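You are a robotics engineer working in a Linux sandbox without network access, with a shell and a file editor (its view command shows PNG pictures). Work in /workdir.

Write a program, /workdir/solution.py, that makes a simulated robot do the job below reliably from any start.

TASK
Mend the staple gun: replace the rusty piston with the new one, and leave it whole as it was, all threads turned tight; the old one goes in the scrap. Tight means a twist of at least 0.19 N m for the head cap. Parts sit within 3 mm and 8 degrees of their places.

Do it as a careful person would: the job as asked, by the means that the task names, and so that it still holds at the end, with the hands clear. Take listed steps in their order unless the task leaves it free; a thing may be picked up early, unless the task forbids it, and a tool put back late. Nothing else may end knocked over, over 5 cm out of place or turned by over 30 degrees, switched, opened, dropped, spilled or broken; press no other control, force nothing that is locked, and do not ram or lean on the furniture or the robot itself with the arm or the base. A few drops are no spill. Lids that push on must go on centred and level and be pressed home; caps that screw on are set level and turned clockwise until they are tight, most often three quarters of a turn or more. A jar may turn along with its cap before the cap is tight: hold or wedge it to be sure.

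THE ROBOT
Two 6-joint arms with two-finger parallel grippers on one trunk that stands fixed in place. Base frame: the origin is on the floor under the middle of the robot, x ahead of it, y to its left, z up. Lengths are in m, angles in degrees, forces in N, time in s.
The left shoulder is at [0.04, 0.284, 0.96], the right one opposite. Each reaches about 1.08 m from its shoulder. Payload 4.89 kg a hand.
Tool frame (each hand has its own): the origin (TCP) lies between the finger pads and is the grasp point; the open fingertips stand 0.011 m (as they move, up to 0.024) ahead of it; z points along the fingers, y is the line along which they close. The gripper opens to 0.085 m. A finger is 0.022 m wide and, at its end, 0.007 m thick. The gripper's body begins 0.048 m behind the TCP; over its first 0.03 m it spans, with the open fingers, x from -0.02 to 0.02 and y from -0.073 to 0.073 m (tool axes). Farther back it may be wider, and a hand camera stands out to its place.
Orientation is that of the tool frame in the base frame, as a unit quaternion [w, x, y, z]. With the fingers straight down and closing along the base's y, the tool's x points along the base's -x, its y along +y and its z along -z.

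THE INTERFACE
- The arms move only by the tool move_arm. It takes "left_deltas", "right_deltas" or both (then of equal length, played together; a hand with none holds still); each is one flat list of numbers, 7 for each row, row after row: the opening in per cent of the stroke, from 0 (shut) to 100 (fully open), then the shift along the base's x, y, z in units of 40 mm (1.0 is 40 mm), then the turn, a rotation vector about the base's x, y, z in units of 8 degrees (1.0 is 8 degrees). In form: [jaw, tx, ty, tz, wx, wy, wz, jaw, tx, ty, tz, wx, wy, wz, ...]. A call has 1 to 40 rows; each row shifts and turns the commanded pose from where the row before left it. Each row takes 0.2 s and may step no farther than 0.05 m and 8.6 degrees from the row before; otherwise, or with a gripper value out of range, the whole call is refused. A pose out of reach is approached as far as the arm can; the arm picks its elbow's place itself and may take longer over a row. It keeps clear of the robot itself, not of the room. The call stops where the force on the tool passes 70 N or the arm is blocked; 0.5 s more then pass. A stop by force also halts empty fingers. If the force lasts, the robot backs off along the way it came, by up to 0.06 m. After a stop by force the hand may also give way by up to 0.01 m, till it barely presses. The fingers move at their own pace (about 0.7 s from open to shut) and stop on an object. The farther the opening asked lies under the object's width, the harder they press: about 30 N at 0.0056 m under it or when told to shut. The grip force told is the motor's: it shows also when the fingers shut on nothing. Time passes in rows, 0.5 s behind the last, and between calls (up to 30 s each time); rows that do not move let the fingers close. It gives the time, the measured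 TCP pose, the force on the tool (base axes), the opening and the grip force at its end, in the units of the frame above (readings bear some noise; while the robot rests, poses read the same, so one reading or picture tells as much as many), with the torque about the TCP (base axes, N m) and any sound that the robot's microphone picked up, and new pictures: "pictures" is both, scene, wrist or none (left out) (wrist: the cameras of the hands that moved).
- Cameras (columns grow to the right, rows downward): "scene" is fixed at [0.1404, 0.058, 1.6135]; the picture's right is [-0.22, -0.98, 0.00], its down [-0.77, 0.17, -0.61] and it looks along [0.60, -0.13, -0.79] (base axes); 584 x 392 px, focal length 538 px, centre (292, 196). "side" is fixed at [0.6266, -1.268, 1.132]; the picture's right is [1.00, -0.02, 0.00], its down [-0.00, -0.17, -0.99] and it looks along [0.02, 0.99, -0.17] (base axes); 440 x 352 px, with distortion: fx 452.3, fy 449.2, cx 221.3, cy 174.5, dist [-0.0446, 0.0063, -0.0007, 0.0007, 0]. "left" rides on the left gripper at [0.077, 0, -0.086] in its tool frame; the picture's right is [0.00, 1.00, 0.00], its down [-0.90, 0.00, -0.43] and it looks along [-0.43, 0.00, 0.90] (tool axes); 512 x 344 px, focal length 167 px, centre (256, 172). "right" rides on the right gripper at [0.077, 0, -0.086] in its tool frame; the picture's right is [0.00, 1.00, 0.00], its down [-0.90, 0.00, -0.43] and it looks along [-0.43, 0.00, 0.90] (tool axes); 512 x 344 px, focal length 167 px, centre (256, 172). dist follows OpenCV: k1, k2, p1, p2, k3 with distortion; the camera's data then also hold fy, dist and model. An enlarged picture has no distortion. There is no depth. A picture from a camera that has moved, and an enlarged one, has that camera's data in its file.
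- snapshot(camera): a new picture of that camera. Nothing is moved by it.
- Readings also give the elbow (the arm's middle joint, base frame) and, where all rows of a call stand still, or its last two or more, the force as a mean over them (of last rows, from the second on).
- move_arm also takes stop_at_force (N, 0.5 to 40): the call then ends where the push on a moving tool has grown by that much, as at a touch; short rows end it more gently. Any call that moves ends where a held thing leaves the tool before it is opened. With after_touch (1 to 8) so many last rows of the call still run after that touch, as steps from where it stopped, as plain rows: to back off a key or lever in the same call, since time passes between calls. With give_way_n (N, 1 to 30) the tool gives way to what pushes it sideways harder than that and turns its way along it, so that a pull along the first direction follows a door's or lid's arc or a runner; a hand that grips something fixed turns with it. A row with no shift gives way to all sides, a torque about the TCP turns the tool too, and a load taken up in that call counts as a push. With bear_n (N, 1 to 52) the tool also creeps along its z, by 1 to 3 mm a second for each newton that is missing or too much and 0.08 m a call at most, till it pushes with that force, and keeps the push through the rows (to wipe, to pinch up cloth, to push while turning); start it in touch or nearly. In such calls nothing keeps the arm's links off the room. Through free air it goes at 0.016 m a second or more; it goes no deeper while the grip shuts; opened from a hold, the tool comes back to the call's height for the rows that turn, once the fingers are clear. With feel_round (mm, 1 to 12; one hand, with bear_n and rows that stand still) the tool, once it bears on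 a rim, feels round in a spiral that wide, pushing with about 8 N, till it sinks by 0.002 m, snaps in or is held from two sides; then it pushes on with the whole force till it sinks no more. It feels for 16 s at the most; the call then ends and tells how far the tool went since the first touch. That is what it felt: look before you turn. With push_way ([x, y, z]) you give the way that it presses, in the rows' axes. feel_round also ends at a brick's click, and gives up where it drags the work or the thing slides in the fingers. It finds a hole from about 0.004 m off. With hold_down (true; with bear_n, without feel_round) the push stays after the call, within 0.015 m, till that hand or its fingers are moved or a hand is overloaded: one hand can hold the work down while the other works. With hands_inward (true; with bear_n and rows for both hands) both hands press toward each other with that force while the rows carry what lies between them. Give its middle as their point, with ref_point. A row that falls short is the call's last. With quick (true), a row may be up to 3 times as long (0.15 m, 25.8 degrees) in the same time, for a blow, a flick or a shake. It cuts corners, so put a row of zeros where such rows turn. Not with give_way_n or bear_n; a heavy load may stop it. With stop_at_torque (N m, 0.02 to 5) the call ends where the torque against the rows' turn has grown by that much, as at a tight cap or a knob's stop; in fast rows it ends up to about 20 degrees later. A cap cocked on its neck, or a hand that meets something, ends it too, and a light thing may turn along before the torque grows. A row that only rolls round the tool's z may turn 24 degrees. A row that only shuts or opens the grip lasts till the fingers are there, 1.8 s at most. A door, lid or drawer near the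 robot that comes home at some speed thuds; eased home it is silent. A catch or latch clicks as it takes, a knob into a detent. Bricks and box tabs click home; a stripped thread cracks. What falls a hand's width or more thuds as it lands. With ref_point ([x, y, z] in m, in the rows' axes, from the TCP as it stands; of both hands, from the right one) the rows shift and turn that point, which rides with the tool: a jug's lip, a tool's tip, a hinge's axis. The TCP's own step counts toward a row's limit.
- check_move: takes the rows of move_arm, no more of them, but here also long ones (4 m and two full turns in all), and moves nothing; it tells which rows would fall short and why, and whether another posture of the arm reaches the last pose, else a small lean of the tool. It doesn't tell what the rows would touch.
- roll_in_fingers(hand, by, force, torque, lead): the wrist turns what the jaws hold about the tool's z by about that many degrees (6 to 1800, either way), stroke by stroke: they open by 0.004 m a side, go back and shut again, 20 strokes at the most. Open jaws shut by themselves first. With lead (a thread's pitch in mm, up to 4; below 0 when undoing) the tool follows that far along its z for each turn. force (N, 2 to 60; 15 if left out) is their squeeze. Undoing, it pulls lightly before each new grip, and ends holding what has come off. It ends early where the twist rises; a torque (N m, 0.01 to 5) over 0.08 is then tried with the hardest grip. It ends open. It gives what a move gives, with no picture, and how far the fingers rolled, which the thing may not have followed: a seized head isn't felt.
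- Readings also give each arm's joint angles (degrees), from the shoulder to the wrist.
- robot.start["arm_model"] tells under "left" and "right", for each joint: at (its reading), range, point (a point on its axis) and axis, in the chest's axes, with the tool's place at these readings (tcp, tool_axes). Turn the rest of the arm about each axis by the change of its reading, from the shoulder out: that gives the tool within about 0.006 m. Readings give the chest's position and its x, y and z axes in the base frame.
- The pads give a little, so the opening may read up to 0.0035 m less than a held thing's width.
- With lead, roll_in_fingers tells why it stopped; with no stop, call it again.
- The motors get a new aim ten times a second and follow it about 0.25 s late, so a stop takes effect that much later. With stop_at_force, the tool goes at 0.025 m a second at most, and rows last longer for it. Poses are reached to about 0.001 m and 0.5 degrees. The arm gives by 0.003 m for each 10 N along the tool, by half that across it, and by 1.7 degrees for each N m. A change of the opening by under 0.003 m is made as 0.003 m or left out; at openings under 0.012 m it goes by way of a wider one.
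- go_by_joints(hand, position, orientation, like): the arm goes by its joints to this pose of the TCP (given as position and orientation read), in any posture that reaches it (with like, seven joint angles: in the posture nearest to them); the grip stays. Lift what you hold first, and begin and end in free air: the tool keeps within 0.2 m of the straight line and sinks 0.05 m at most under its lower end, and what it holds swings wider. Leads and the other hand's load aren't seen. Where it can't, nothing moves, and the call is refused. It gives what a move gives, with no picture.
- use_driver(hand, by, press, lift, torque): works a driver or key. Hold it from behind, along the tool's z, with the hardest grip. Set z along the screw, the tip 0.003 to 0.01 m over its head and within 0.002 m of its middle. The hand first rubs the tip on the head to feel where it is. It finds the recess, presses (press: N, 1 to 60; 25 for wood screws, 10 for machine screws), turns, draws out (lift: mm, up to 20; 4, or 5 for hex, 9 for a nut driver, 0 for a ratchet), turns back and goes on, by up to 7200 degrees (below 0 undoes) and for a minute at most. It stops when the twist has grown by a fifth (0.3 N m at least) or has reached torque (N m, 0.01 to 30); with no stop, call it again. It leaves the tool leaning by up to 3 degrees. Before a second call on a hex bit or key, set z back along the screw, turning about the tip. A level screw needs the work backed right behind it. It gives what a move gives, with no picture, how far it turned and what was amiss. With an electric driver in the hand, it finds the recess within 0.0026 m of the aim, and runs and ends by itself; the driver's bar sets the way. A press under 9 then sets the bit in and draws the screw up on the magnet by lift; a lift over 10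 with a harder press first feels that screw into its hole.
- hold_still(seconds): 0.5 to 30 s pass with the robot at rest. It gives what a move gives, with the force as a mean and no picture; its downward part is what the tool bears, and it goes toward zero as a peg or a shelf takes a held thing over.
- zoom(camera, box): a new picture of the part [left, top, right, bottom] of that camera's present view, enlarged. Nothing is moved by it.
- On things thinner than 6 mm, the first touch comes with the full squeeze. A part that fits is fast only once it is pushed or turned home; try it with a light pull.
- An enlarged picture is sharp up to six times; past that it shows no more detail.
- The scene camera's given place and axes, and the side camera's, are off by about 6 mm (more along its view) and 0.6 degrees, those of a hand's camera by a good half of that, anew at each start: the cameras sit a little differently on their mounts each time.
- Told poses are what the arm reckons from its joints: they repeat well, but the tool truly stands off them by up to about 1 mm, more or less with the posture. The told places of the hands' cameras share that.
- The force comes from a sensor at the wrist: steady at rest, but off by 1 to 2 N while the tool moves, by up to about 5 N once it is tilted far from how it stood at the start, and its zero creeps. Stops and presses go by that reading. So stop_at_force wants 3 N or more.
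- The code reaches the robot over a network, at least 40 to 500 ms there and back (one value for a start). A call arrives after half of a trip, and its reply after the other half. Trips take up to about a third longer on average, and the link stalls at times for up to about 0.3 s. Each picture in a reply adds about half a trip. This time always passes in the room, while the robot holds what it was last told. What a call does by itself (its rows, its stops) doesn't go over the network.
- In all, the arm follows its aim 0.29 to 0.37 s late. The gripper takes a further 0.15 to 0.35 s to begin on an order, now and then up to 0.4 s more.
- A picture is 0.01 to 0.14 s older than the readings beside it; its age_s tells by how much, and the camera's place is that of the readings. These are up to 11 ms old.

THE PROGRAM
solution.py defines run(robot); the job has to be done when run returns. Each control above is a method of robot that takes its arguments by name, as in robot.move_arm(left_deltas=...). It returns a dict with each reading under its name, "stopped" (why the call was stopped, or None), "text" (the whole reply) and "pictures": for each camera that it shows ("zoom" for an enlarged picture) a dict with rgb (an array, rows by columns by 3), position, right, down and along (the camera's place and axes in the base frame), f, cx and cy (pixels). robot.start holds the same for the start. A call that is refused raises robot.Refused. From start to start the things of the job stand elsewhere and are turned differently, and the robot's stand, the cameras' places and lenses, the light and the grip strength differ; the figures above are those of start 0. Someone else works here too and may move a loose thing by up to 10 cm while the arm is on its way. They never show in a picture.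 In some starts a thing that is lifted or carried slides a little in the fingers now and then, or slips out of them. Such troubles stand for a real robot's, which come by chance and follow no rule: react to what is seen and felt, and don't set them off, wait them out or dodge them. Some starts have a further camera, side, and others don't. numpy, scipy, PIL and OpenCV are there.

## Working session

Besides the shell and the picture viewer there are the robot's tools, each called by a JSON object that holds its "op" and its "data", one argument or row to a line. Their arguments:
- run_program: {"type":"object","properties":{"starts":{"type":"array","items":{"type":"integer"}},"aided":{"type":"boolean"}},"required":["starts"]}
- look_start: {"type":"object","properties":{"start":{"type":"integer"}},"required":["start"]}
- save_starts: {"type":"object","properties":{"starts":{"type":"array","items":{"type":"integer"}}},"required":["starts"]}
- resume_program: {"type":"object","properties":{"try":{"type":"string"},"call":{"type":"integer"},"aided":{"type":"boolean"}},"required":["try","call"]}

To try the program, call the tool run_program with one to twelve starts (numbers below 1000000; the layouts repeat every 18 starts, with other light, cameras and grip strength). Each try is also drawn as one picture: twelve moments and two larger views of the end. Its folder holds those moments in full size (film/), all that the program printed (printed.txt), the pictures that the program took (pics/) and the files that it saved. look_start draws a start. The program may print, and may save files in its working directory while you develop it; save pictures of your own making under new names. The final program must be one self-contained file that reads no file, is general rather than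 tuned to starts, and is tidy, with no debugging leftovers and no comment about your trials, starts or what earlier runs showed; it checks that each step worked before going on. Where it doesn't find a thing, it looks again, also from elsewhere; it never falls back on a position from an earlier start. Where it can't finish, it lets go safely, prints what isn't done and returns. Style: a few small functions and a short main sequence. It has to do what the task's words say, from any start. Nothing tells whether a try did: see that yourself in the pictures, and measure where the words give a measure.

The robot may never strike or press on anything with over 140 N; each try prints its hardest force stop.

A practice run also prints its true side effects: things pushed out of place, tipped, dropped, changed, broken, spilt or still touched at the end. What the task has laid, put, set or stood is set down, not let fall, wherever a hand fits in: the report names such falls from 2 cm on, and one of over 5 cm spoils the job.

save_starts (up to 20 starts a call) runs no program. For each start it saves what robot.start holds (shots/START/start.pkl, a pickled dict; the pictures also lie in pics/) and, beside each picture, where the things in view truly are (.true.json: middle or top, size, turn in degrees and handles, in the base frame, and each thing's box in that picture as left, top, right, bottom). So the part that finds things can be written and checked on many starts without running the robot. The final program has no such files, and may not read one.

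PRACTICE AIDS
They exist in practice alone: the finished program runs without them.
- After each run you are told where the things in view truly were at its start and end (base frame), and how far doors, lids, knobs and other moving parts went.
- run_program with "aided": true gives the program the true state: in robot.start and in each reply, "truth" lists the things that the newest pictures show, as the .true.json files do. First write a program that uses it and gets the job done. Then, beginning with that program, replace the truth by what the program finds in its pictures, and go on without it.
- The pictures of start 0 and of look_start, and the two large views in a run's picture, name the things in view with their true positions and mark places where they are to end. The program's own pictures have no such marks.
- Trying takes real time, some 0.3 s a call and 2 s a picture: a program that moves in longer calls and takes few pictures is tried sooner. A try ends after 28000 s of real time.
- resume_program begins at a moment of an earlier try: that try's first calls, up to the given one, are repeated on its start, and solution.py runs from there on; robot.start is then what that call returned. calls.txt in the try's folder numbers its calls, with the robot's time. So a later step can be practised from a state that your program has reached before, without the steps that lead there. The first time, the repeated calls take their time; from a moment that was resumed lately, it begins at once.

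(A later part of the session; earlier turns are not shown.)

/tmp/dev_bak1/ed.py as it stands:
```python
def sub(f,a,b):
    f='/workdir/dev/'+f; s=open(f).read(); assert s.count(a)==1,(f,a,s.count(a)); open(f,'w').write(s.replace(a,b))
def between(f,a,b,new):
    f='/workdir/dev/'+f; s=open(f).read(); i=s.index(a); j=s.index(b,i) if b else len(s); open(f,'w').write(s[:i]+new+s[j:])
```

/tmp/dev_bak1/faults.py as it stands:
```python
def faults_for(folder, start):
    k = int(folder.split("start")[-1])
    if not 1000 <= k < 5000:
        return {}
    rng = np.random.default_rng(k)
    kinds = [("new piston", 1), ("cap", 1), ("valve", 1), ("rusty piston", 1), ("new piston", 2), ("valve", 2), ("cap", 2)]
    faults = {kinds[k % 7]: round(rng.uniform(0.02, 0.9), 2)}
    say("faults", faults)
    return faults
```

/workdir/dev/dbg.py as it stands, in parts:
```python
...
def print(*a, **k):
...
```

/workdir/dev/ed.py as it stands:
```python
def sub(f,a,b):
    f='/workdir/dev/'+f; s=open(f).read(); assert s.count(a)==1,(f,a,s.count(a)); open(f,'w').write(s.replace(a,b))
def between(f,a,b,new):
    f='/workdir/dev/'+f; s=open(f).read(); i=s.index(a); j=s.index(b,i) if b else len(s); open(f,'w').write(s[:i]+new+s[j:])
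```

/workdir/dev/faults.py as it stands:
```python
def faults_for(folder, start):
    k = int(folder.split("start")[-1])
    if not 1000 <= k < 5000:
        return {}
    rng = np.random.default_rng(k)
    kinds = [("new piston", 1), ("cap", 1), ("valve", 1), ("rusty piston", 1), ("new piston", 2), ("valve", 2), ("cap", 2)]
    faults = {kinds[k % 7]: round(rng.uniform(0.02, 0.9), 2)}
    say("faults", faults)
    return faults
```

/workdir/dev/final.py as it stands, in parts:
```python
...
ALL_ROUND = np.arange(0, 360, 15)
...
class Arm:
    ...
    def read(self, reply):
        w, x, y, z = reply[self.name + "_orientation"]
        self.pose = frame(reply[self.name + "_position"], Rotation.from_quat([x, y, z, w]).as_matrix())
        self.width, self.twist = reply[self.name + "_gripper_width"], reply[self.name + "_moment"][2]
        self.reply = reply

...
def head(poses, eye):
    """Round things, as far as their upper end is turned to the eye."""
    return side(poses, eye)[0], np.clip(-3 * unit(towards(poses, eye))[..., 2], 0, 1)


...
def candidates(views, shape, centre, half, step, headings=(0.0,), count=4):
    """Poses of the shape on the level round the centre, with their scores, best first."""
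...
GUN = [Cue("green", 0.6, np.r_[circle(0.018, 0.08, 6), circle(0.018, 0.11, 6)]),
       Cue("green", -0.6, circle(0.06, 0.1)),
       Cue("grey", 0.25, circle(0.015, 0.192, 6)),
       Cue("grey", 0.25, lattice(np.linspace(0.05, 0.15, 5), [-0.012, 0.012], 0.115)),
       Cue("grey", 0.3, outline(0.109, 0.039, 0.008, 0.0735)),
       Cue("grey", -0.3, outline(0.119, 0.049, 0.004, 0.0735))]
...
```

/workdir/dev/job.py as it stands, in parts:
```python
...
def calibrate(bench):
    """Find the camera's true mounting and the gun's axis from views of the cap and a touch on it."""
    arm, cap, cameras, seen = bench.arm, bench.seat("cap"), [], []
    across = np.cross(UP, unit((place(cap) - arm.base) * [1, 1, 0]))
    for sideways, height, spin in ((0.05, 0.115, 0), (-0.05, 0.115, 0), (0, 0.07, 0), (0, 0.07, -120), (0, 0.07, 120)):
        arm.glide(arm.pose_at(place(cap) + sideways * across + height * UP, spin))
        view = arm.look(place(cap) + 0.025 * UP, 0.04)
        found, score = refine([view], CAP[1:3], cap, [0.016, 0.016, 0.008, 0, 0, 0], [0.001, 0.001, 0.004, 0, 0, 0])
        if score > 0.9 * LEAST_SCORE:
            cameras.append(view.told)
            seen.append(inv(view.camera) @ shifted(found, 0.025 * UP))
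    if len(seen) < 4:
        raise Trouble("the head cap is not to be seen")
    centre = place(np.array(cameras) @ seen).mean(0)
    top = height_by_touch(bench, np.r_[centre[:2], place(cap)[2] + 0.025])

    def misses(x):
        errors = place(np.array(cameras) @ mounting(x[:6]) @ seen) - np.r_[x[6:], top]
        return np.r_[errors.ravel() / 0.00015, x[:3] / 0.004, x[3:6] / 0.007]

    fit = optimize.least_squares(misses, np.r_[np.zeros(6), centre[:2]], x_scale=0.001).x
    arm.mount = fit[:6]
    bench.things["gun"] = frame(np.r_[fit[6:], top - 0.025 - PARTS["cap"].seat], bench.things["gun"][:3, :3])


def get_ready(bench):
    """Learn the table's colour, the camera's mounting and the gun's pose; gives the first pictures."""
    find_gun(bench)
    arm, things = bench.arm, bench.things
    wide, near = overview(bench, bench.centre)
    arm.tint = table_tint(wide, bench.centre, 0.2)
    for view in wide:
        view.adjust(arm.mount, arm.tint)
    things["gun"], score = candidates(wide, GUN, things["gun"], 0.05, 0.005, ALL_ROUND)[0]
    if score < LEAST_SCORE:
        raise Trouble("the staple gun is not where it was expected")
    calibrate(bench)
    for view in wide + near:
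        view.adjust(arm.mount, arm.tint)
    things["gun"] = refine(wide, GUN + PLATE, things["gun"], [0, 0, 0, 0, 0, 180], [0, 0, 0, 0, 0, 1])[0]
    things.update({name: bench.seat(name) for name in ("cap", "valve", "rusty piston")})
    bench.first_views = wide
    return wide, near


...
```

```bash
cd /workdir && python3 - <<'E'
exec(open('/workdir/dev/ed.py').read())
sub('job.py','[0.016, 0.016, 0.008, 0, 0, 0]','[0.022, 0.022, 0.012, 0, 0, 0]')
sub('job.py','candidates(wide, GUN, things["gun"], 0.05, 0.005, ALL_ROUND)','candidates(wide, GUN, things["gun"], 0.4, 0.005, ALL_ROUND)')
E
./mk; python3 dev/lint.py
python3 - <<'E'
import glob,re,collections
c=collections.Counter()
for f in glob.glob('/workdir/runs/04[2-7]*/log.txt'):
    if '046_start7011' in f: continue
    L=open(f).read().split('\n'); n=None
    for l in L:
        if 'check_grip' in l:
            if n is not None: c[(name,n)]+=1
            name=l.split('check_grip ')[1].split(' [')[0]; n=0
        elif n is not None and '_force=4.0' in l: n+=1
        elif n is not None and (re.search(r' j(35|60|82) ',l) or '!!!' in l): c[(name,n)]+=1; n=None
print(sorted(c.items()))
E
```

```text
unused globals []
unused in fixed {'eye'}
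Trouble [] OutOfReach [] NoRoom [] Arm [] View ['glowing', 'grain', 'ridge', 'change'] Bench [] [] 1489
[(('cap', 1), 40), (('cap', 3), 1), (('cap', 4), 1), (('cap', 5), 4), (('cap', 6), 1), (('cap', 7), 1), (('new piston', 0), 1), (('new piston', 1), 96), (('new piston', 3), 1), (('new piston', 4), 2), (('new piston', 6), 1), (('new piston', 7), 6), (('valve', 1), 46), (('valve', 3), 1), (('valve', 7), 1)]
```

```bash
cd /workdir && python3 - <<'E'
import glob,re
for f in sorted(glob.glob('/workdir/runs/04[2-7]*/log.txt')):
    if '046_start7011' in f: continue
    L=open(f).read().split('\n'); n=None
    for l in L:
        end='check_grip' in l or n is not None and (re.search(r' j(35|60|82) ',l) or '!!!' in l)
        if end and n is not None:
            if n>1 and 'piston' in head: print(f.split('/')[-2],n,head[:5],head[26:90],'|',tr)
            n=None
        if 'check_grip' in l: head=l; n=0; tr=None
        elif n is not None and '_force=4.0' in l: n+=1
        elif n==1 and tr is None and 'truth new' in l: tr=l.strip()[17:]
E
```

```text
042_start5420 6 #45 c [0.5317 0.2021 0.9178] tilt 1.9 scores [1.32 1.05 1.01 1.04 1.33 | [0.531, 0.203, 0.867] 0.0 1 [47.5 -0.9 35.8]
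043_start6010 7 #111   [ 0.4579 -0.3064  0.9769] tilt 29.5 scores [1.   1.   0.16] | [0.461, -0.286, 0.887] -109.0 46 [10.5  0.5 58.7]
043_start6010 7 #129   [ 0.4597 -0.3109  0.993 ] tilt 2.1 scores [0.94 0.82 1.   0.79  | [0.459, -0.283, 0.886] -111.0 49 [11.6  0.2 58.6]
043_start6010 7 #147   [ 0.4582 -0.3106  0.9845] tilt 0.4 scores [0.92 0.95 1.04 0.88  | [0.453, -0.284, 0.886] -98.0 49 [11.5  0.6 58.8]
043_start6010 7 #165   [ 0.4574 -0.3105  0.9825] tilt 0.4 scores [0.9  0.94 1.01 0.85  | [0.465, -0.284, 0.886] -124.0 49 [11.9 -0.4 58.8]
043_start6010 7 #205   [ 0.5058 -0.1204  0.922 ] tilt 2.6 scores [0.91 0.87 0.99 0.89  | [0.503, -0.089, 0.82] -79.0 49 [11.5  0.1 58.7]
044_start6010 3 #111   [ 0.4585 -0.311   0.9807] tilt 0.6 scores [0.98 1.01 0.22] | [0.458, -0.31, 0.864] -93.0 1 [ 0.7  0.4 60.4]
047_start8004 7 #119   [ 0.6852 -0.0358  0.9847] tilt 0.8 scores [1.02 1.06 0.22] | [0.685, -0.036, 0.864] -46.0 1 [ 0.6  0.3 60.2]
047_start8008 4 #110   [ 0.4591 -0.3102  0.9814] tilt 0.1 scores [0.97 1.01 0.21] | [0.458, -0.31, 0.864] -95.0 0 [-0.1 -0.5 60. ]
047_start8010 4 #111   [ 0.6496 -0.0031  0.9828] tilt 1.6 scores [0.97 1.06 0.22] | [0.65, -0.002, 0.865] 137.0 1 [-1.2 -0.3 60.1]
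```

```bash
cd /workdir && ./mk final && cp solution.py dev/solution_v5.py && grep -cE "open\(|pickle|truth|/workdir|INJECT|dbg" solution.py; awk 'length>120' solution.py | wc -l
```

```text
0
0
```

{"op": "run_program", "data": {
  "starts": [9000,9001,9002,9003,9004,9005,9006,9007,9008,9009,9010,9011]
}}

```text
start 9000: the program ran to its end; ended at 448 s after 186 calls; force stops 0; side effects: none; picture: runs/048_start9000/film.png
truly, at the start (base frame, m): new piston middle [0.561, -0.024, 0.75], turned 20.0 degrees; head cap middle [0.649, -0.001, 0.907], turned -45.0 degrees; scrap top [0.807, -0.267, 0.744], turned -44.0 degrees; piston holder middle [0.491, 0.096, 0.779], turned -39.0 degrees; leaflet middle [0.829, 0.131, 0.873], turned -62.0 degrees
truly, at the end (base frame, m): new piston middle [0.649, -0.002, 0.855], turned 135.0 degrees; head cap middle [0.649, -0.001, 0.907], turned 57.0 degrees; rusty piston middle [0.826, -0.268, 0.753], turned -14.0 degrees; scrap top [0.807, -0.267, 0.744], turned -44.0 degrees

start 9001: the program ran to its end; ended at 390 s after 177 calls; force stops 0; side effects: none; picture: runs/048_start9001/film.png
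truly, at the start (base frame, m): new piston middle [0.433, -0.258, 0.75], turned -35.0 degrees; head cap middle [0.508, -0.36, 0.907], turned -90.0 degrees; scrap top [0.537, -0.747, 0.744], turned -62.0 degrees
truly, at the end (base frame, m): new piston middle [0.508, -0.36, 0.855], turned 92.0 degrees; head cap middle [0.508, -0.36, 0.907], turned -14.0 degrees; rusty piston middle [0.551, -0.753, 0.754], turned -140.0 degrees; scrap top [0.537, -0.747, 0.744], turned -62.0 degrees

start 9002: the program ran to its end; ended at 424 s after 189 calls; force stops 0; side effects: none; picture: runs/048_start9002/film.png
truly, at the start (base frame, m): new piston middle [0.67, 0.285, 0.75], turned 113.0 degrees; head cap middle [0.72, 0.14, 0.907], turned -45.0 degrees; scrap top [0.989, -0.082, 0.744], turned -45.0 degrees; piston holder middle [0.532, 0.201, 0.779], turned -83.0 degrees
truly, at the end (base frame, m): new piston middle [0.72, 0.14, 0.855], turned -45.0 degrees; head cap middle [0.72, 0.14, 0.907], turned 81.0 degrees; rusty piston middle [1.005, -0.088, 0.754], turned 66.0 degrees; scrap top [0.989, -0.082, 0.744], turned -45.0 degrees

start 9003: the program ran to its end; ended at 404 s after 201 calls; force stops 0; side effects: none; picture: runs/048_start9003/film.png
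truly, at the start (base frame, m): new piston middle [0.742, 0.083, 0.75], turned -171.0 degrees; head cap middle [0.649, -0.001, 0.907], turned -45.0 degrees; scrap top [0.887, -0.27, 0.744], turned -12.0 degrees; piston holder middle [0.641, 0.2, 0.779], turned -37.0 degrees
truly, at the end (base frame, m): new piston middle [0.649, -0.001, 0.855], turned -45.0 degrees; head cap middle [0.649, -0.001, 0.907], turned 95.0 degrees; rusty piston middle [0.9, -0.263, 0.754], turned 66.0 degrees; scrap top [0.887, -0.27, 0.744], turned -12.0 degrees

start 9004: the program ran to its end; ended at 397 s after 185 calls; force stops 0; side effects: none; picture: runs/048_start9004/film.png
truly, at the start (base frame, m): new piston middle [0.672, -0.125, 0.753], turned -99.0 degrees; head cap middle [0.649, -0.001, 0.907], turned -45.0 degrees; scrap top [0.815, -0.23, 0.744], turned -57.0 degrees; piston holder middle [0.602, 0.187, 0.779], turned -77.0 degrees
truly, at the end (base frame, m): new piston middle [0.649, -0.001, 0.855], turned -45.0 degrees; head cap middle [0.649, -0.001, 0.907], turned 100.0 degrees; rusty piston middle [0.801, -0.23, 0.754], turned -158.0 degrees; scrap top [0.815, -0.23, 0.744], turned -57.0 degrees

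start 9005: the program ran to its end; ended at 478 s after 204 calls; force stops 0; side effects: none; picture: runs/048_start9005/film.png
truly, at the start (base frame, m): new piston middle [0.454, 0.097, 0.75], turned 42.0 degrees; head cap middle [0.649, -0.001, 0.907], turned -45.0 degrees; scrap top [0.867, -0.255, 0.744], turned -43.0 degrees; piston holder middle [0.484, 0.128, 0.779], turned -15.0 degrees
truly, at the end (base frame, m): new piston middle [0.649, -0.002, 0.855], turned -45.0 degrees; head cap middle [0.649, -0.001, 0.907], turned 90.0 degrees; rusty piston middle [0.862, -0.263, 0.754], turned 52.0 degrees; scrap top [0.868, -0.255, 0.744], turned -43.0 degrees

start 9006: the program ran to its end; ended at 397 s after 178 calls; force stops 0; side effects: none; picture: runs/048_start9006/film.png
truly, at the start (base frame, m): new piston middle [0.666, 0.235, 0.75], turned 122.0 degrees; head cap middle [0.649, 0.14, 0.907], turned -45.0 degrees; scrap top [0.86, -0.124, 0.744], turned -21.0 degrees; piston holder middle [0.473, 0.163, 0.779], turned -46.0 degrees
truly, at the end (base frame, m): new piston middle [0.649, 0.14, 0.855], turned 134.0 degrees; head cap middle [0.649, 0.14, 0.907], turned 83.0 degrees; rusty piston middle [0.861, -0.124, 0.754], turned 45.0 degrees; scrap top [0.86, -0.124, 0.744], turned -21.0 degrees

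start 9007: the program ran to its end; ended at 412 s after 189 calls; force stops 0; side effects: none; picture: runs/048_start9007/film.png
truly, at the start (base frame, m): new piston middle [0.508, 0.193, 0.75], turned -20.0 degrees; head cap middle [0.408, 0.19, 0.907], turned -90.0 degrees; scrap top [0.419, -0.198, 0.744], turned -65.0 degrees; scrap tray middle [0.419, -0.198, 0.755], turned -65.0 degrees; leaflet middle [0.734, 0.148, 0.873], turned -99.0 degrees
truly, at the end (base frame, m): new piston middle [0.408, 0.19, 0.855], turned -90.0 degrees; head cap middle [0.408, 0.19, 0.907], turned 8.0 degrees; rusty piston middle [0.414, -0.215, 0.753], turned -44.0 degrees; scrap top [0.419, -0.198, 0.744], turned -65.0 degrees; brown swatch middle [0.373, -0.58, 0.756], turned -90.0 degrees

start 9008: the program ran to its end; ended at 442 s after 193 calls; force stops 0; side effects: none; picture: runs/048_start9008/film.png
truly, at the start (base frame, m): new piston middle [0.719, -0.133, 0.75], turned 165.0 degrees; head cap middle [0.72, -0.001, 0.907], turned -45.0 degrees; scrap top [0.89, -0.257, 0.744], turned -68.0 degrees; piston holder middle [0.53, 0.075, 0.779], turned -73.0 degrees
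truly, at the end (base frame, m): new piston middle [0.72, -0.001, 0.855], turned 135.0 degrees; head cap middle [0.72, -0.001, 0.907], turned 72.0 degrees; rusty piston middle [0.876, -0.251, 0.754], turned -172.0 degrees; scrap top [0.89, -0.257, 0.744], turned -68.0 degrees

start 9009: the program ran to its end; ended at 385 s after 185 calls; force stops 0; side effects: none; picture: runs/048_start9009/film.png
truly, at the start (base frame, m): new piston middle [0.384, -0.182, 0.75], turned 146.0 degrees; head cap middle [0.458, -0.41, 0.907], turned -90.0 degrees; scrap top [0.48, -0.796, 0.744], turned -62.0 degrees; leaflet middle [0.639, -0.42, 0.873], turned -88.0 degrees; piston holder middle [0.481, -0.308, 0.779], turned -98.0 degrees
truly, at the end (base frame, m): new piston middle [0.458, -0.41, 0.855], turned -91.0 degrees; head cap middle [0.458, -0.41, 0.907], turned -139.0 degrees; rusty piston middle [0.482, -0.785, 0.754], turned -143.0 degrees; scrap top [0.48, -0.796, 0.744], turned -62.0 degrees

start 9010: the program ran to its end; ended at 449 s after 216 calls; force stops 0; side effects: none; picture: runs/048_start9010/film.png
truly, at the start (base frame, m): new piston middle [0.473, -0.208, 0.75], turned -102.0 degrees; head cap middle [0.508, -0.36, 0.907], turned -90.0 degrees; scrap top [0.458, -0.695, 0.744], turned -66.0 degrees; piston holder middle [0.412, -0.282, 0.779], turned -77.0 degrees
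truly, at the end (base frame, m): new piston middle [0.508, -0.36, 0.855], turned -89.0 degrees; head cap middle [0.508, -0.36, 0.907], turned -4.0 degrees; rusty piston middle [0.454, -0.713, 0.754], turned -145.0 degrees; scrap top [0.458, -0.695, 0.744], turned -66.0 degrees
Trouble: the cap slipped out of the fingers

start 9011: the program ran to its end; ended at 438 s after 178 calls; force stops 0; side effects: none; picture: runs/048_start9011/film.png
truly, at the start (base frame, m): new piston middle [0.573, -0.128, 0.75], turned 89.0 degrees; head cap middle [0.558, -0.31, 0.907], turned -90.0 degrees; scrap top [0.533, -0.663, 0.744], turned -120.0 degrees; scrap tray middle [0.533, -0.663, 0.755], turned -120.0 degrees; piston holder middle [0.466, -0.222, 0.779], turned -121.0 degrees
truly, at the end (base frame, m): new piston middle [0.559, -0.31, 0.855], turned -91.0 degrees; head cap middle [0.558, -0.31, 0.907], turned 46.0 degrees; rusty piston middle [0.535, -0.677, 0.754], turned 159.0 degrees; scrap top [0.533, -0.663, 0.744], turned -120.0 degrees
```

View /workdir/runs/048_start9010/film.png

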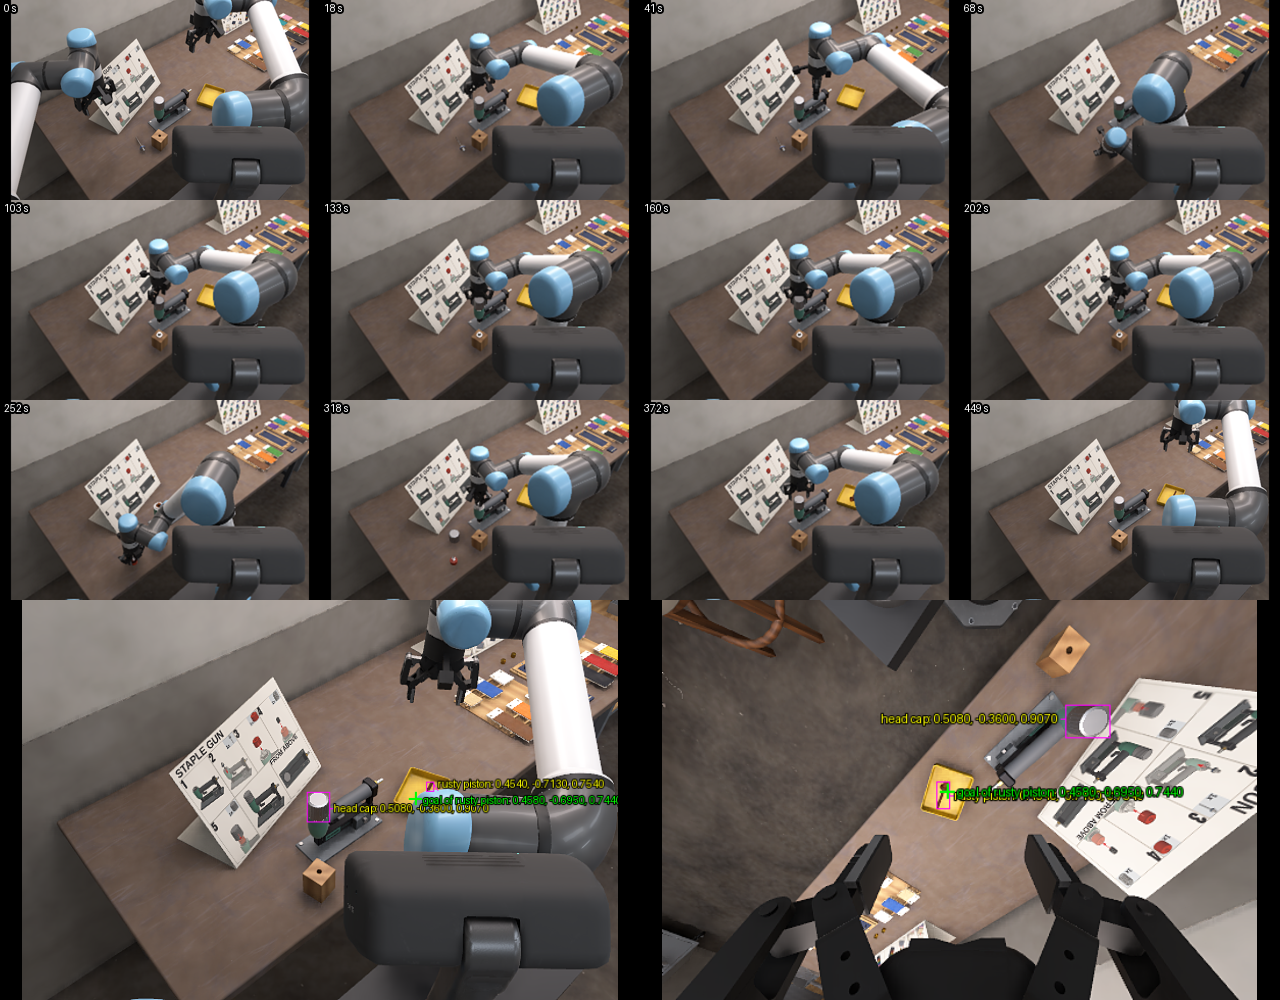

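{"op": "run_program", "data": {
  "starts": [9012,9013,9014,9015,9016,9017,9018,9019,9020,9021,9022,9023]
}}

```text
start 9012: the program ran to its end; ended at 418 s after 200 calls; force stops 0; side effects: none; picture: runs/049_start9012/film.png
truly, at the start (base frame, m): new piston middle [0.595, -0.083, 0.75], turned 81.0 degrees; head cap middle [0.684, -0.037, 0.907], turned -45.0 degrees; scrap top [0.952, -0.319, 0.744], turned -48.0 degrees; piston holder middle [0.589, 0.075, 0.779], turned -24.0 degrees
truly, at the end (base frame, m): new piston middle [0.684, -0.037, 0.855], turned -46.0 degrees; head cap middle [0.684, -0.037, 0.907], turned -3.0 degrees; rusty piston middle [0.968, -0.322, 0.753], turned -71.0 degrees; scrap top [0.952, -0.319, 0.744], turned -48.0 degrees

start 9013: the program ran to its end; ended at 449 s after 185 calls; force stops 0; side effects: none; picture: runs/049_start9013/film.png
truly, at the start (base frame, m): new piston middle [0.687, 0.124, 0.753], turned 90.0 degrees; head cap middle [0.649, 0.069, 0.907], turned -45.0 degrees; scrap top [0.839, -0.17, 0.744], turned -49.0 degrees; piston holder middle [0.566, 0.25, 0.779], turned -39.0 degrees
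truly, at the end (base frame, m): new piston middle [0.649, 0.07, 0.855], turned 134.0 degrees; head cap middle [0.649, 0.069, 0.907], turned 54.0 degrees; rusty piston middle [0.862, -0.18, 0.754], turned -105.0 degrees; scrap top [0.839, -0.17, 0.744], turned -49.0 degrees

start 9014: the program ran to its end; ended at 472 s after 194 calls; force stops 0; side effects: none; picture: runs/049_start9014/film.png
truly, at the start (base frame, m): new piston middle [0.754, 0.11, 0.75], turned 71.0 degrees; head cap middle [0.72, -0.001, 0.907], turned -45.0 degrees; scrap top [0.952, -0.26, 0.744], turned -48.0 degrees; piston holder middle [0.597, 0.047, 0.779], turned -65.0 degrees
truly, at the end (base frame, m): new piston middle [0.72, -0.001, 0.855], turned 134.0 degrees; head cap middle [0.72, -0.001, 0.907], turned 84.0 degrees; rusty piston middle [0.969, -0.259, 0.753], turned 33.0 degrees; scrap top [0.952, -0.26, 0.744], turned -48.0 degrees

start 9015: the program ran to its end; ended at 493 s after 194 calls; force stops 0; side effects: none; picture: runs/049_start9015/film.png
truly, at the start (base frame, m): new piston middle [0.5, 0.078, 0.75], turned 69.0 degrees; head cap middle [0.649, -0.001, 0.907], turned -45.0 degrees; scrap top [0.91, -0.157, 0.744], turned -54.0 degrees; piston holder middle [0.504, 0.12, 0.779], turned -7.0 degrees
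truly, at the end (base frame, m): new piston middle [0.649, -0.002, 0.855], turned 134.0 degrees; head cap middle [0.649, -0.001, 0.907], turned 93.0 degrees; rusty piston middle [0.916, -0.147, 0.754], turned -174.0 degrees; scrap top [0.91, -0.157, 0.744], turned -54.0 degrees

start 9016: the program ran to its end; ended at 414 s after 206 calls; force stops 0; side effects: none; picture: runs/049_start9016/film.png
truly, at the start (base frame, m): new piston middle [0.441, -0.192, 0.75], turned 86.0 degrees; head cap middle [0.458, -0.31, 0.907], turned -90.0 degrees; scrap top [0.494, -0.612, 0.744], turned -95.0 degrees; piston holder middle [0.507, -0.118, 0.779], turned -63.0 degrees; scrap tray middle [0.494, -0.612, 0.755], turned -95.0 degrees
truly, at the end (base frame, m): new piston middle [0.458, -0.309, 0.855], turned 91.0 degrees; head cap middle [0.458, -0.31, 0.907], turned 59.0 degrees; rusty piston middle [0.484, -0.604, 0.754], turned 37.0 degrees; scrap top [0.494, -0.612, 0.744], turned -95.0 degrees

start 9017: the program ran to its end; ended at 452 s after 197 calls; force stops 0; side effects: none; picture: runs/049_start9017/film.png
truly, at the start (base frame, m): new piston middle [0.332, -0.291, 0.75], turned -62.0 degrees; head cap middle [0.408, -0.41, 0.907], turned -90.0 degrees; scrap top [0.397, -0.71, 0.744], turned -94.0 degrees; leaflet middle [0.723, -0.596, 0.873], turned -72.0 degrees
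truly, at the end (base frame, m): new piston middle [0.408, -0.41, 0.855], turned 90.0 degrees; head cap middle [0.408, -0.41, 0.907], turned 42.0 degrees; rusty piston middle [0.411, -0.702, 0.754], turned 157.0 degrees; scrap top [0.397, -0.71, 0.744], turned -94.0 degrees

start 9018: the program ran to its end; ended at 447 s after 195 calls; force stops 0; side effects: none; picture: runs/049_start9018/film.png
truly, at the start (base frame, m): new piston middle [0.561, -0.024, 0.75], turned 20.0 degrees; head cap middle [0.649, -0.001, 0.907], turned -45.0 degrees; scrap top [0.807, -0.267, 0.744], turned -44.0 degrees; piston holder middle [0.491, 0.096, 0.779], turned -39.0 degrees; leaflet middle [0.829, 0.131, 0.873], turned -62.0 degrees
truly, at the end (base frame, m): new piston middle [0.649, -0.001, 0.855], turned 134.0 degrees; head cap middle [0.649, -0.001, 0.907], turned 87.0 degrees; rusty piston middle [0.824, -0.269, 0.753], turned 37.0 degrees; scrap top [0.807, -0.267, 0.744], turned -44.0 degrees

start 9019: the program ran to its end; ended at 485 s after 188 calls; force stops 0; side effects: none; picture: runs/049_start9019/film.png
truly, at the start (base frame, m): new piston middle [0.433, -0.258, 0.75], turned -35.0 degrees; head cap middle [0.508, -0.36, 0.907], turned -90.0 degrees; scrap top [0.537, -0.747, 0.744], turned -62.0 degrees
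truly, at the end (base frame, m): new piston middle [0.508, -0.36, 0.855], turned 90.0 degrees; head cap middle [0.508, -0.36, 0.907], turned 4.0 degrees; rusty piston middle [0.549, -0.754, 0.754], turned -140.0 degrees; scrap top [0.537, -0.747, 0.744], turned -62.0 degrees

start 9020: the program ran to its end; ended at 451 s after 197 calls; force stops 0; side effects: none; picture: runs/049_start9020/film.png
truly, at the start (base frame, m): new piston middle [0.67, 0.285, 0.75], turned 113.0 degrees; head cap middle [0.72, 0.14, 0.907], turned -45.0 degrees; scrap top [0.989, -0.082, 0.744], turned -45.0 degrees; piston holder middle [0.532, 0.201, 0.779], turned -83.0 degrees
truly, at the end (base frame, m): new piston middle [0.72, 0.14, 0.855], turned -46.0 degrees; head cap middle [0.72, 0.14, 0.907], turned 49.0 degrees; rusty piston middle [1.013, -0.091, 0.753], turned 53.0 degrees; scrap top [0.989, -0.082, 0.744], turned -45.0 degrees

start 9021: the program ran to its end; ended at 457 s after 197 calls; force stops 0; side effects: none; picture: runs/049_start9021/film.png
truly, at the start (base frame, m): new piston middle [0.742, 0.083, 0.75], turned -171.0 degrees; head cap middle [0.649, -0.001, 0.907], turned -45.0 degrees; scrap top [0.887, -0.27, 0.744], turned -12.0 degrees; piston holder middle [0.641, 0.2, 0.779], turned -37.0 degrees
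truly, at the end (base frame, m): new piston middle [0.649, -0.002, 0.855], turned -45.0 degrees; head cap middle [0.649, -0.001, 0.907], turned 101.0 degrees; rusty piston middle [0.904, -0.266, 0.754], turned 77.0 degrees; scrap top [0.887, -0.27, 0.744], turned -12.0 degrees

start 9022: the program ran to its end; ended at 382 s after 183 calls; force stops 0; side effects: none; picture: runs/049_start9022/film.png
truly, at the start (base frame, m): new piston middle [0.672, -0.125, 0.753], turned -99.0 degrees; head cap middle [0.649, -0.001, 0.907], turned -45.0 degrees; scrap top [0.815, -0.23, 0.744], turned -57.0 degrees
truly, at the end (base frame, m): new piston middle [0.649, -0.002, 0.855], turned -45.0 degrees; head cap middle [0.649, -0.001, 0.907], turned 85.0 degrees; rusty piston middle [0.799, -0.233, 0.754], turned -152.0 degrees; scrap top [0.815, -0.23, 0.744], turned -57.0 degrees

start 9023: the program ran to its end; ended at 429 s after 219 calls; force stops 0; side effects: none; picture: runs/049_start9023/film.png
truly, at the start (base frame, m): new piston middle [0.454, 0.097, 0.75], turned 42.0 degrees; head cap middle [0.649, -0.001, 0.907], turned -45.0 degrees; scrap top [0.867, -0.255, 0.744], turned -43.0 degrees; piston holder middle [0.484, 0.128, 0.779], turned -15.0 degrees
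truly, at the end (base frame, m): new piston middle [0.649, -0.002, 0.855], turned -46.0 degrees; head cap middle [0.649, -0.001, 0.907], turned 13.0 degrees; rusty piston middle [0.867, -0.241, 0.754], turned -168.0 degrees; scrap top [0.867, -0.255, 0.744], turned -43.0 degrees
```

```bash
cd /workdir && cmp solution.py runs/049_start9023/solution.py && cmp solution.py runs/048_start9000/solution.py && echo same; cat runs/04[89]_*/printed.txt | sort | uniq -c; grep -n "^import\|^from" solution.py
```

```text
same
      1 Trouble: the cap slipped out of the fingers
7:from collections import namedtuple
8:from contextlib import suppress
9:from itertools import chain, pairwise
11:import cv2
12:import numpy as np
13:from numpy.linalg import inv
14:from scipy import ndimage, optimize
15:from scipy.spatial.transform import Rotation
```

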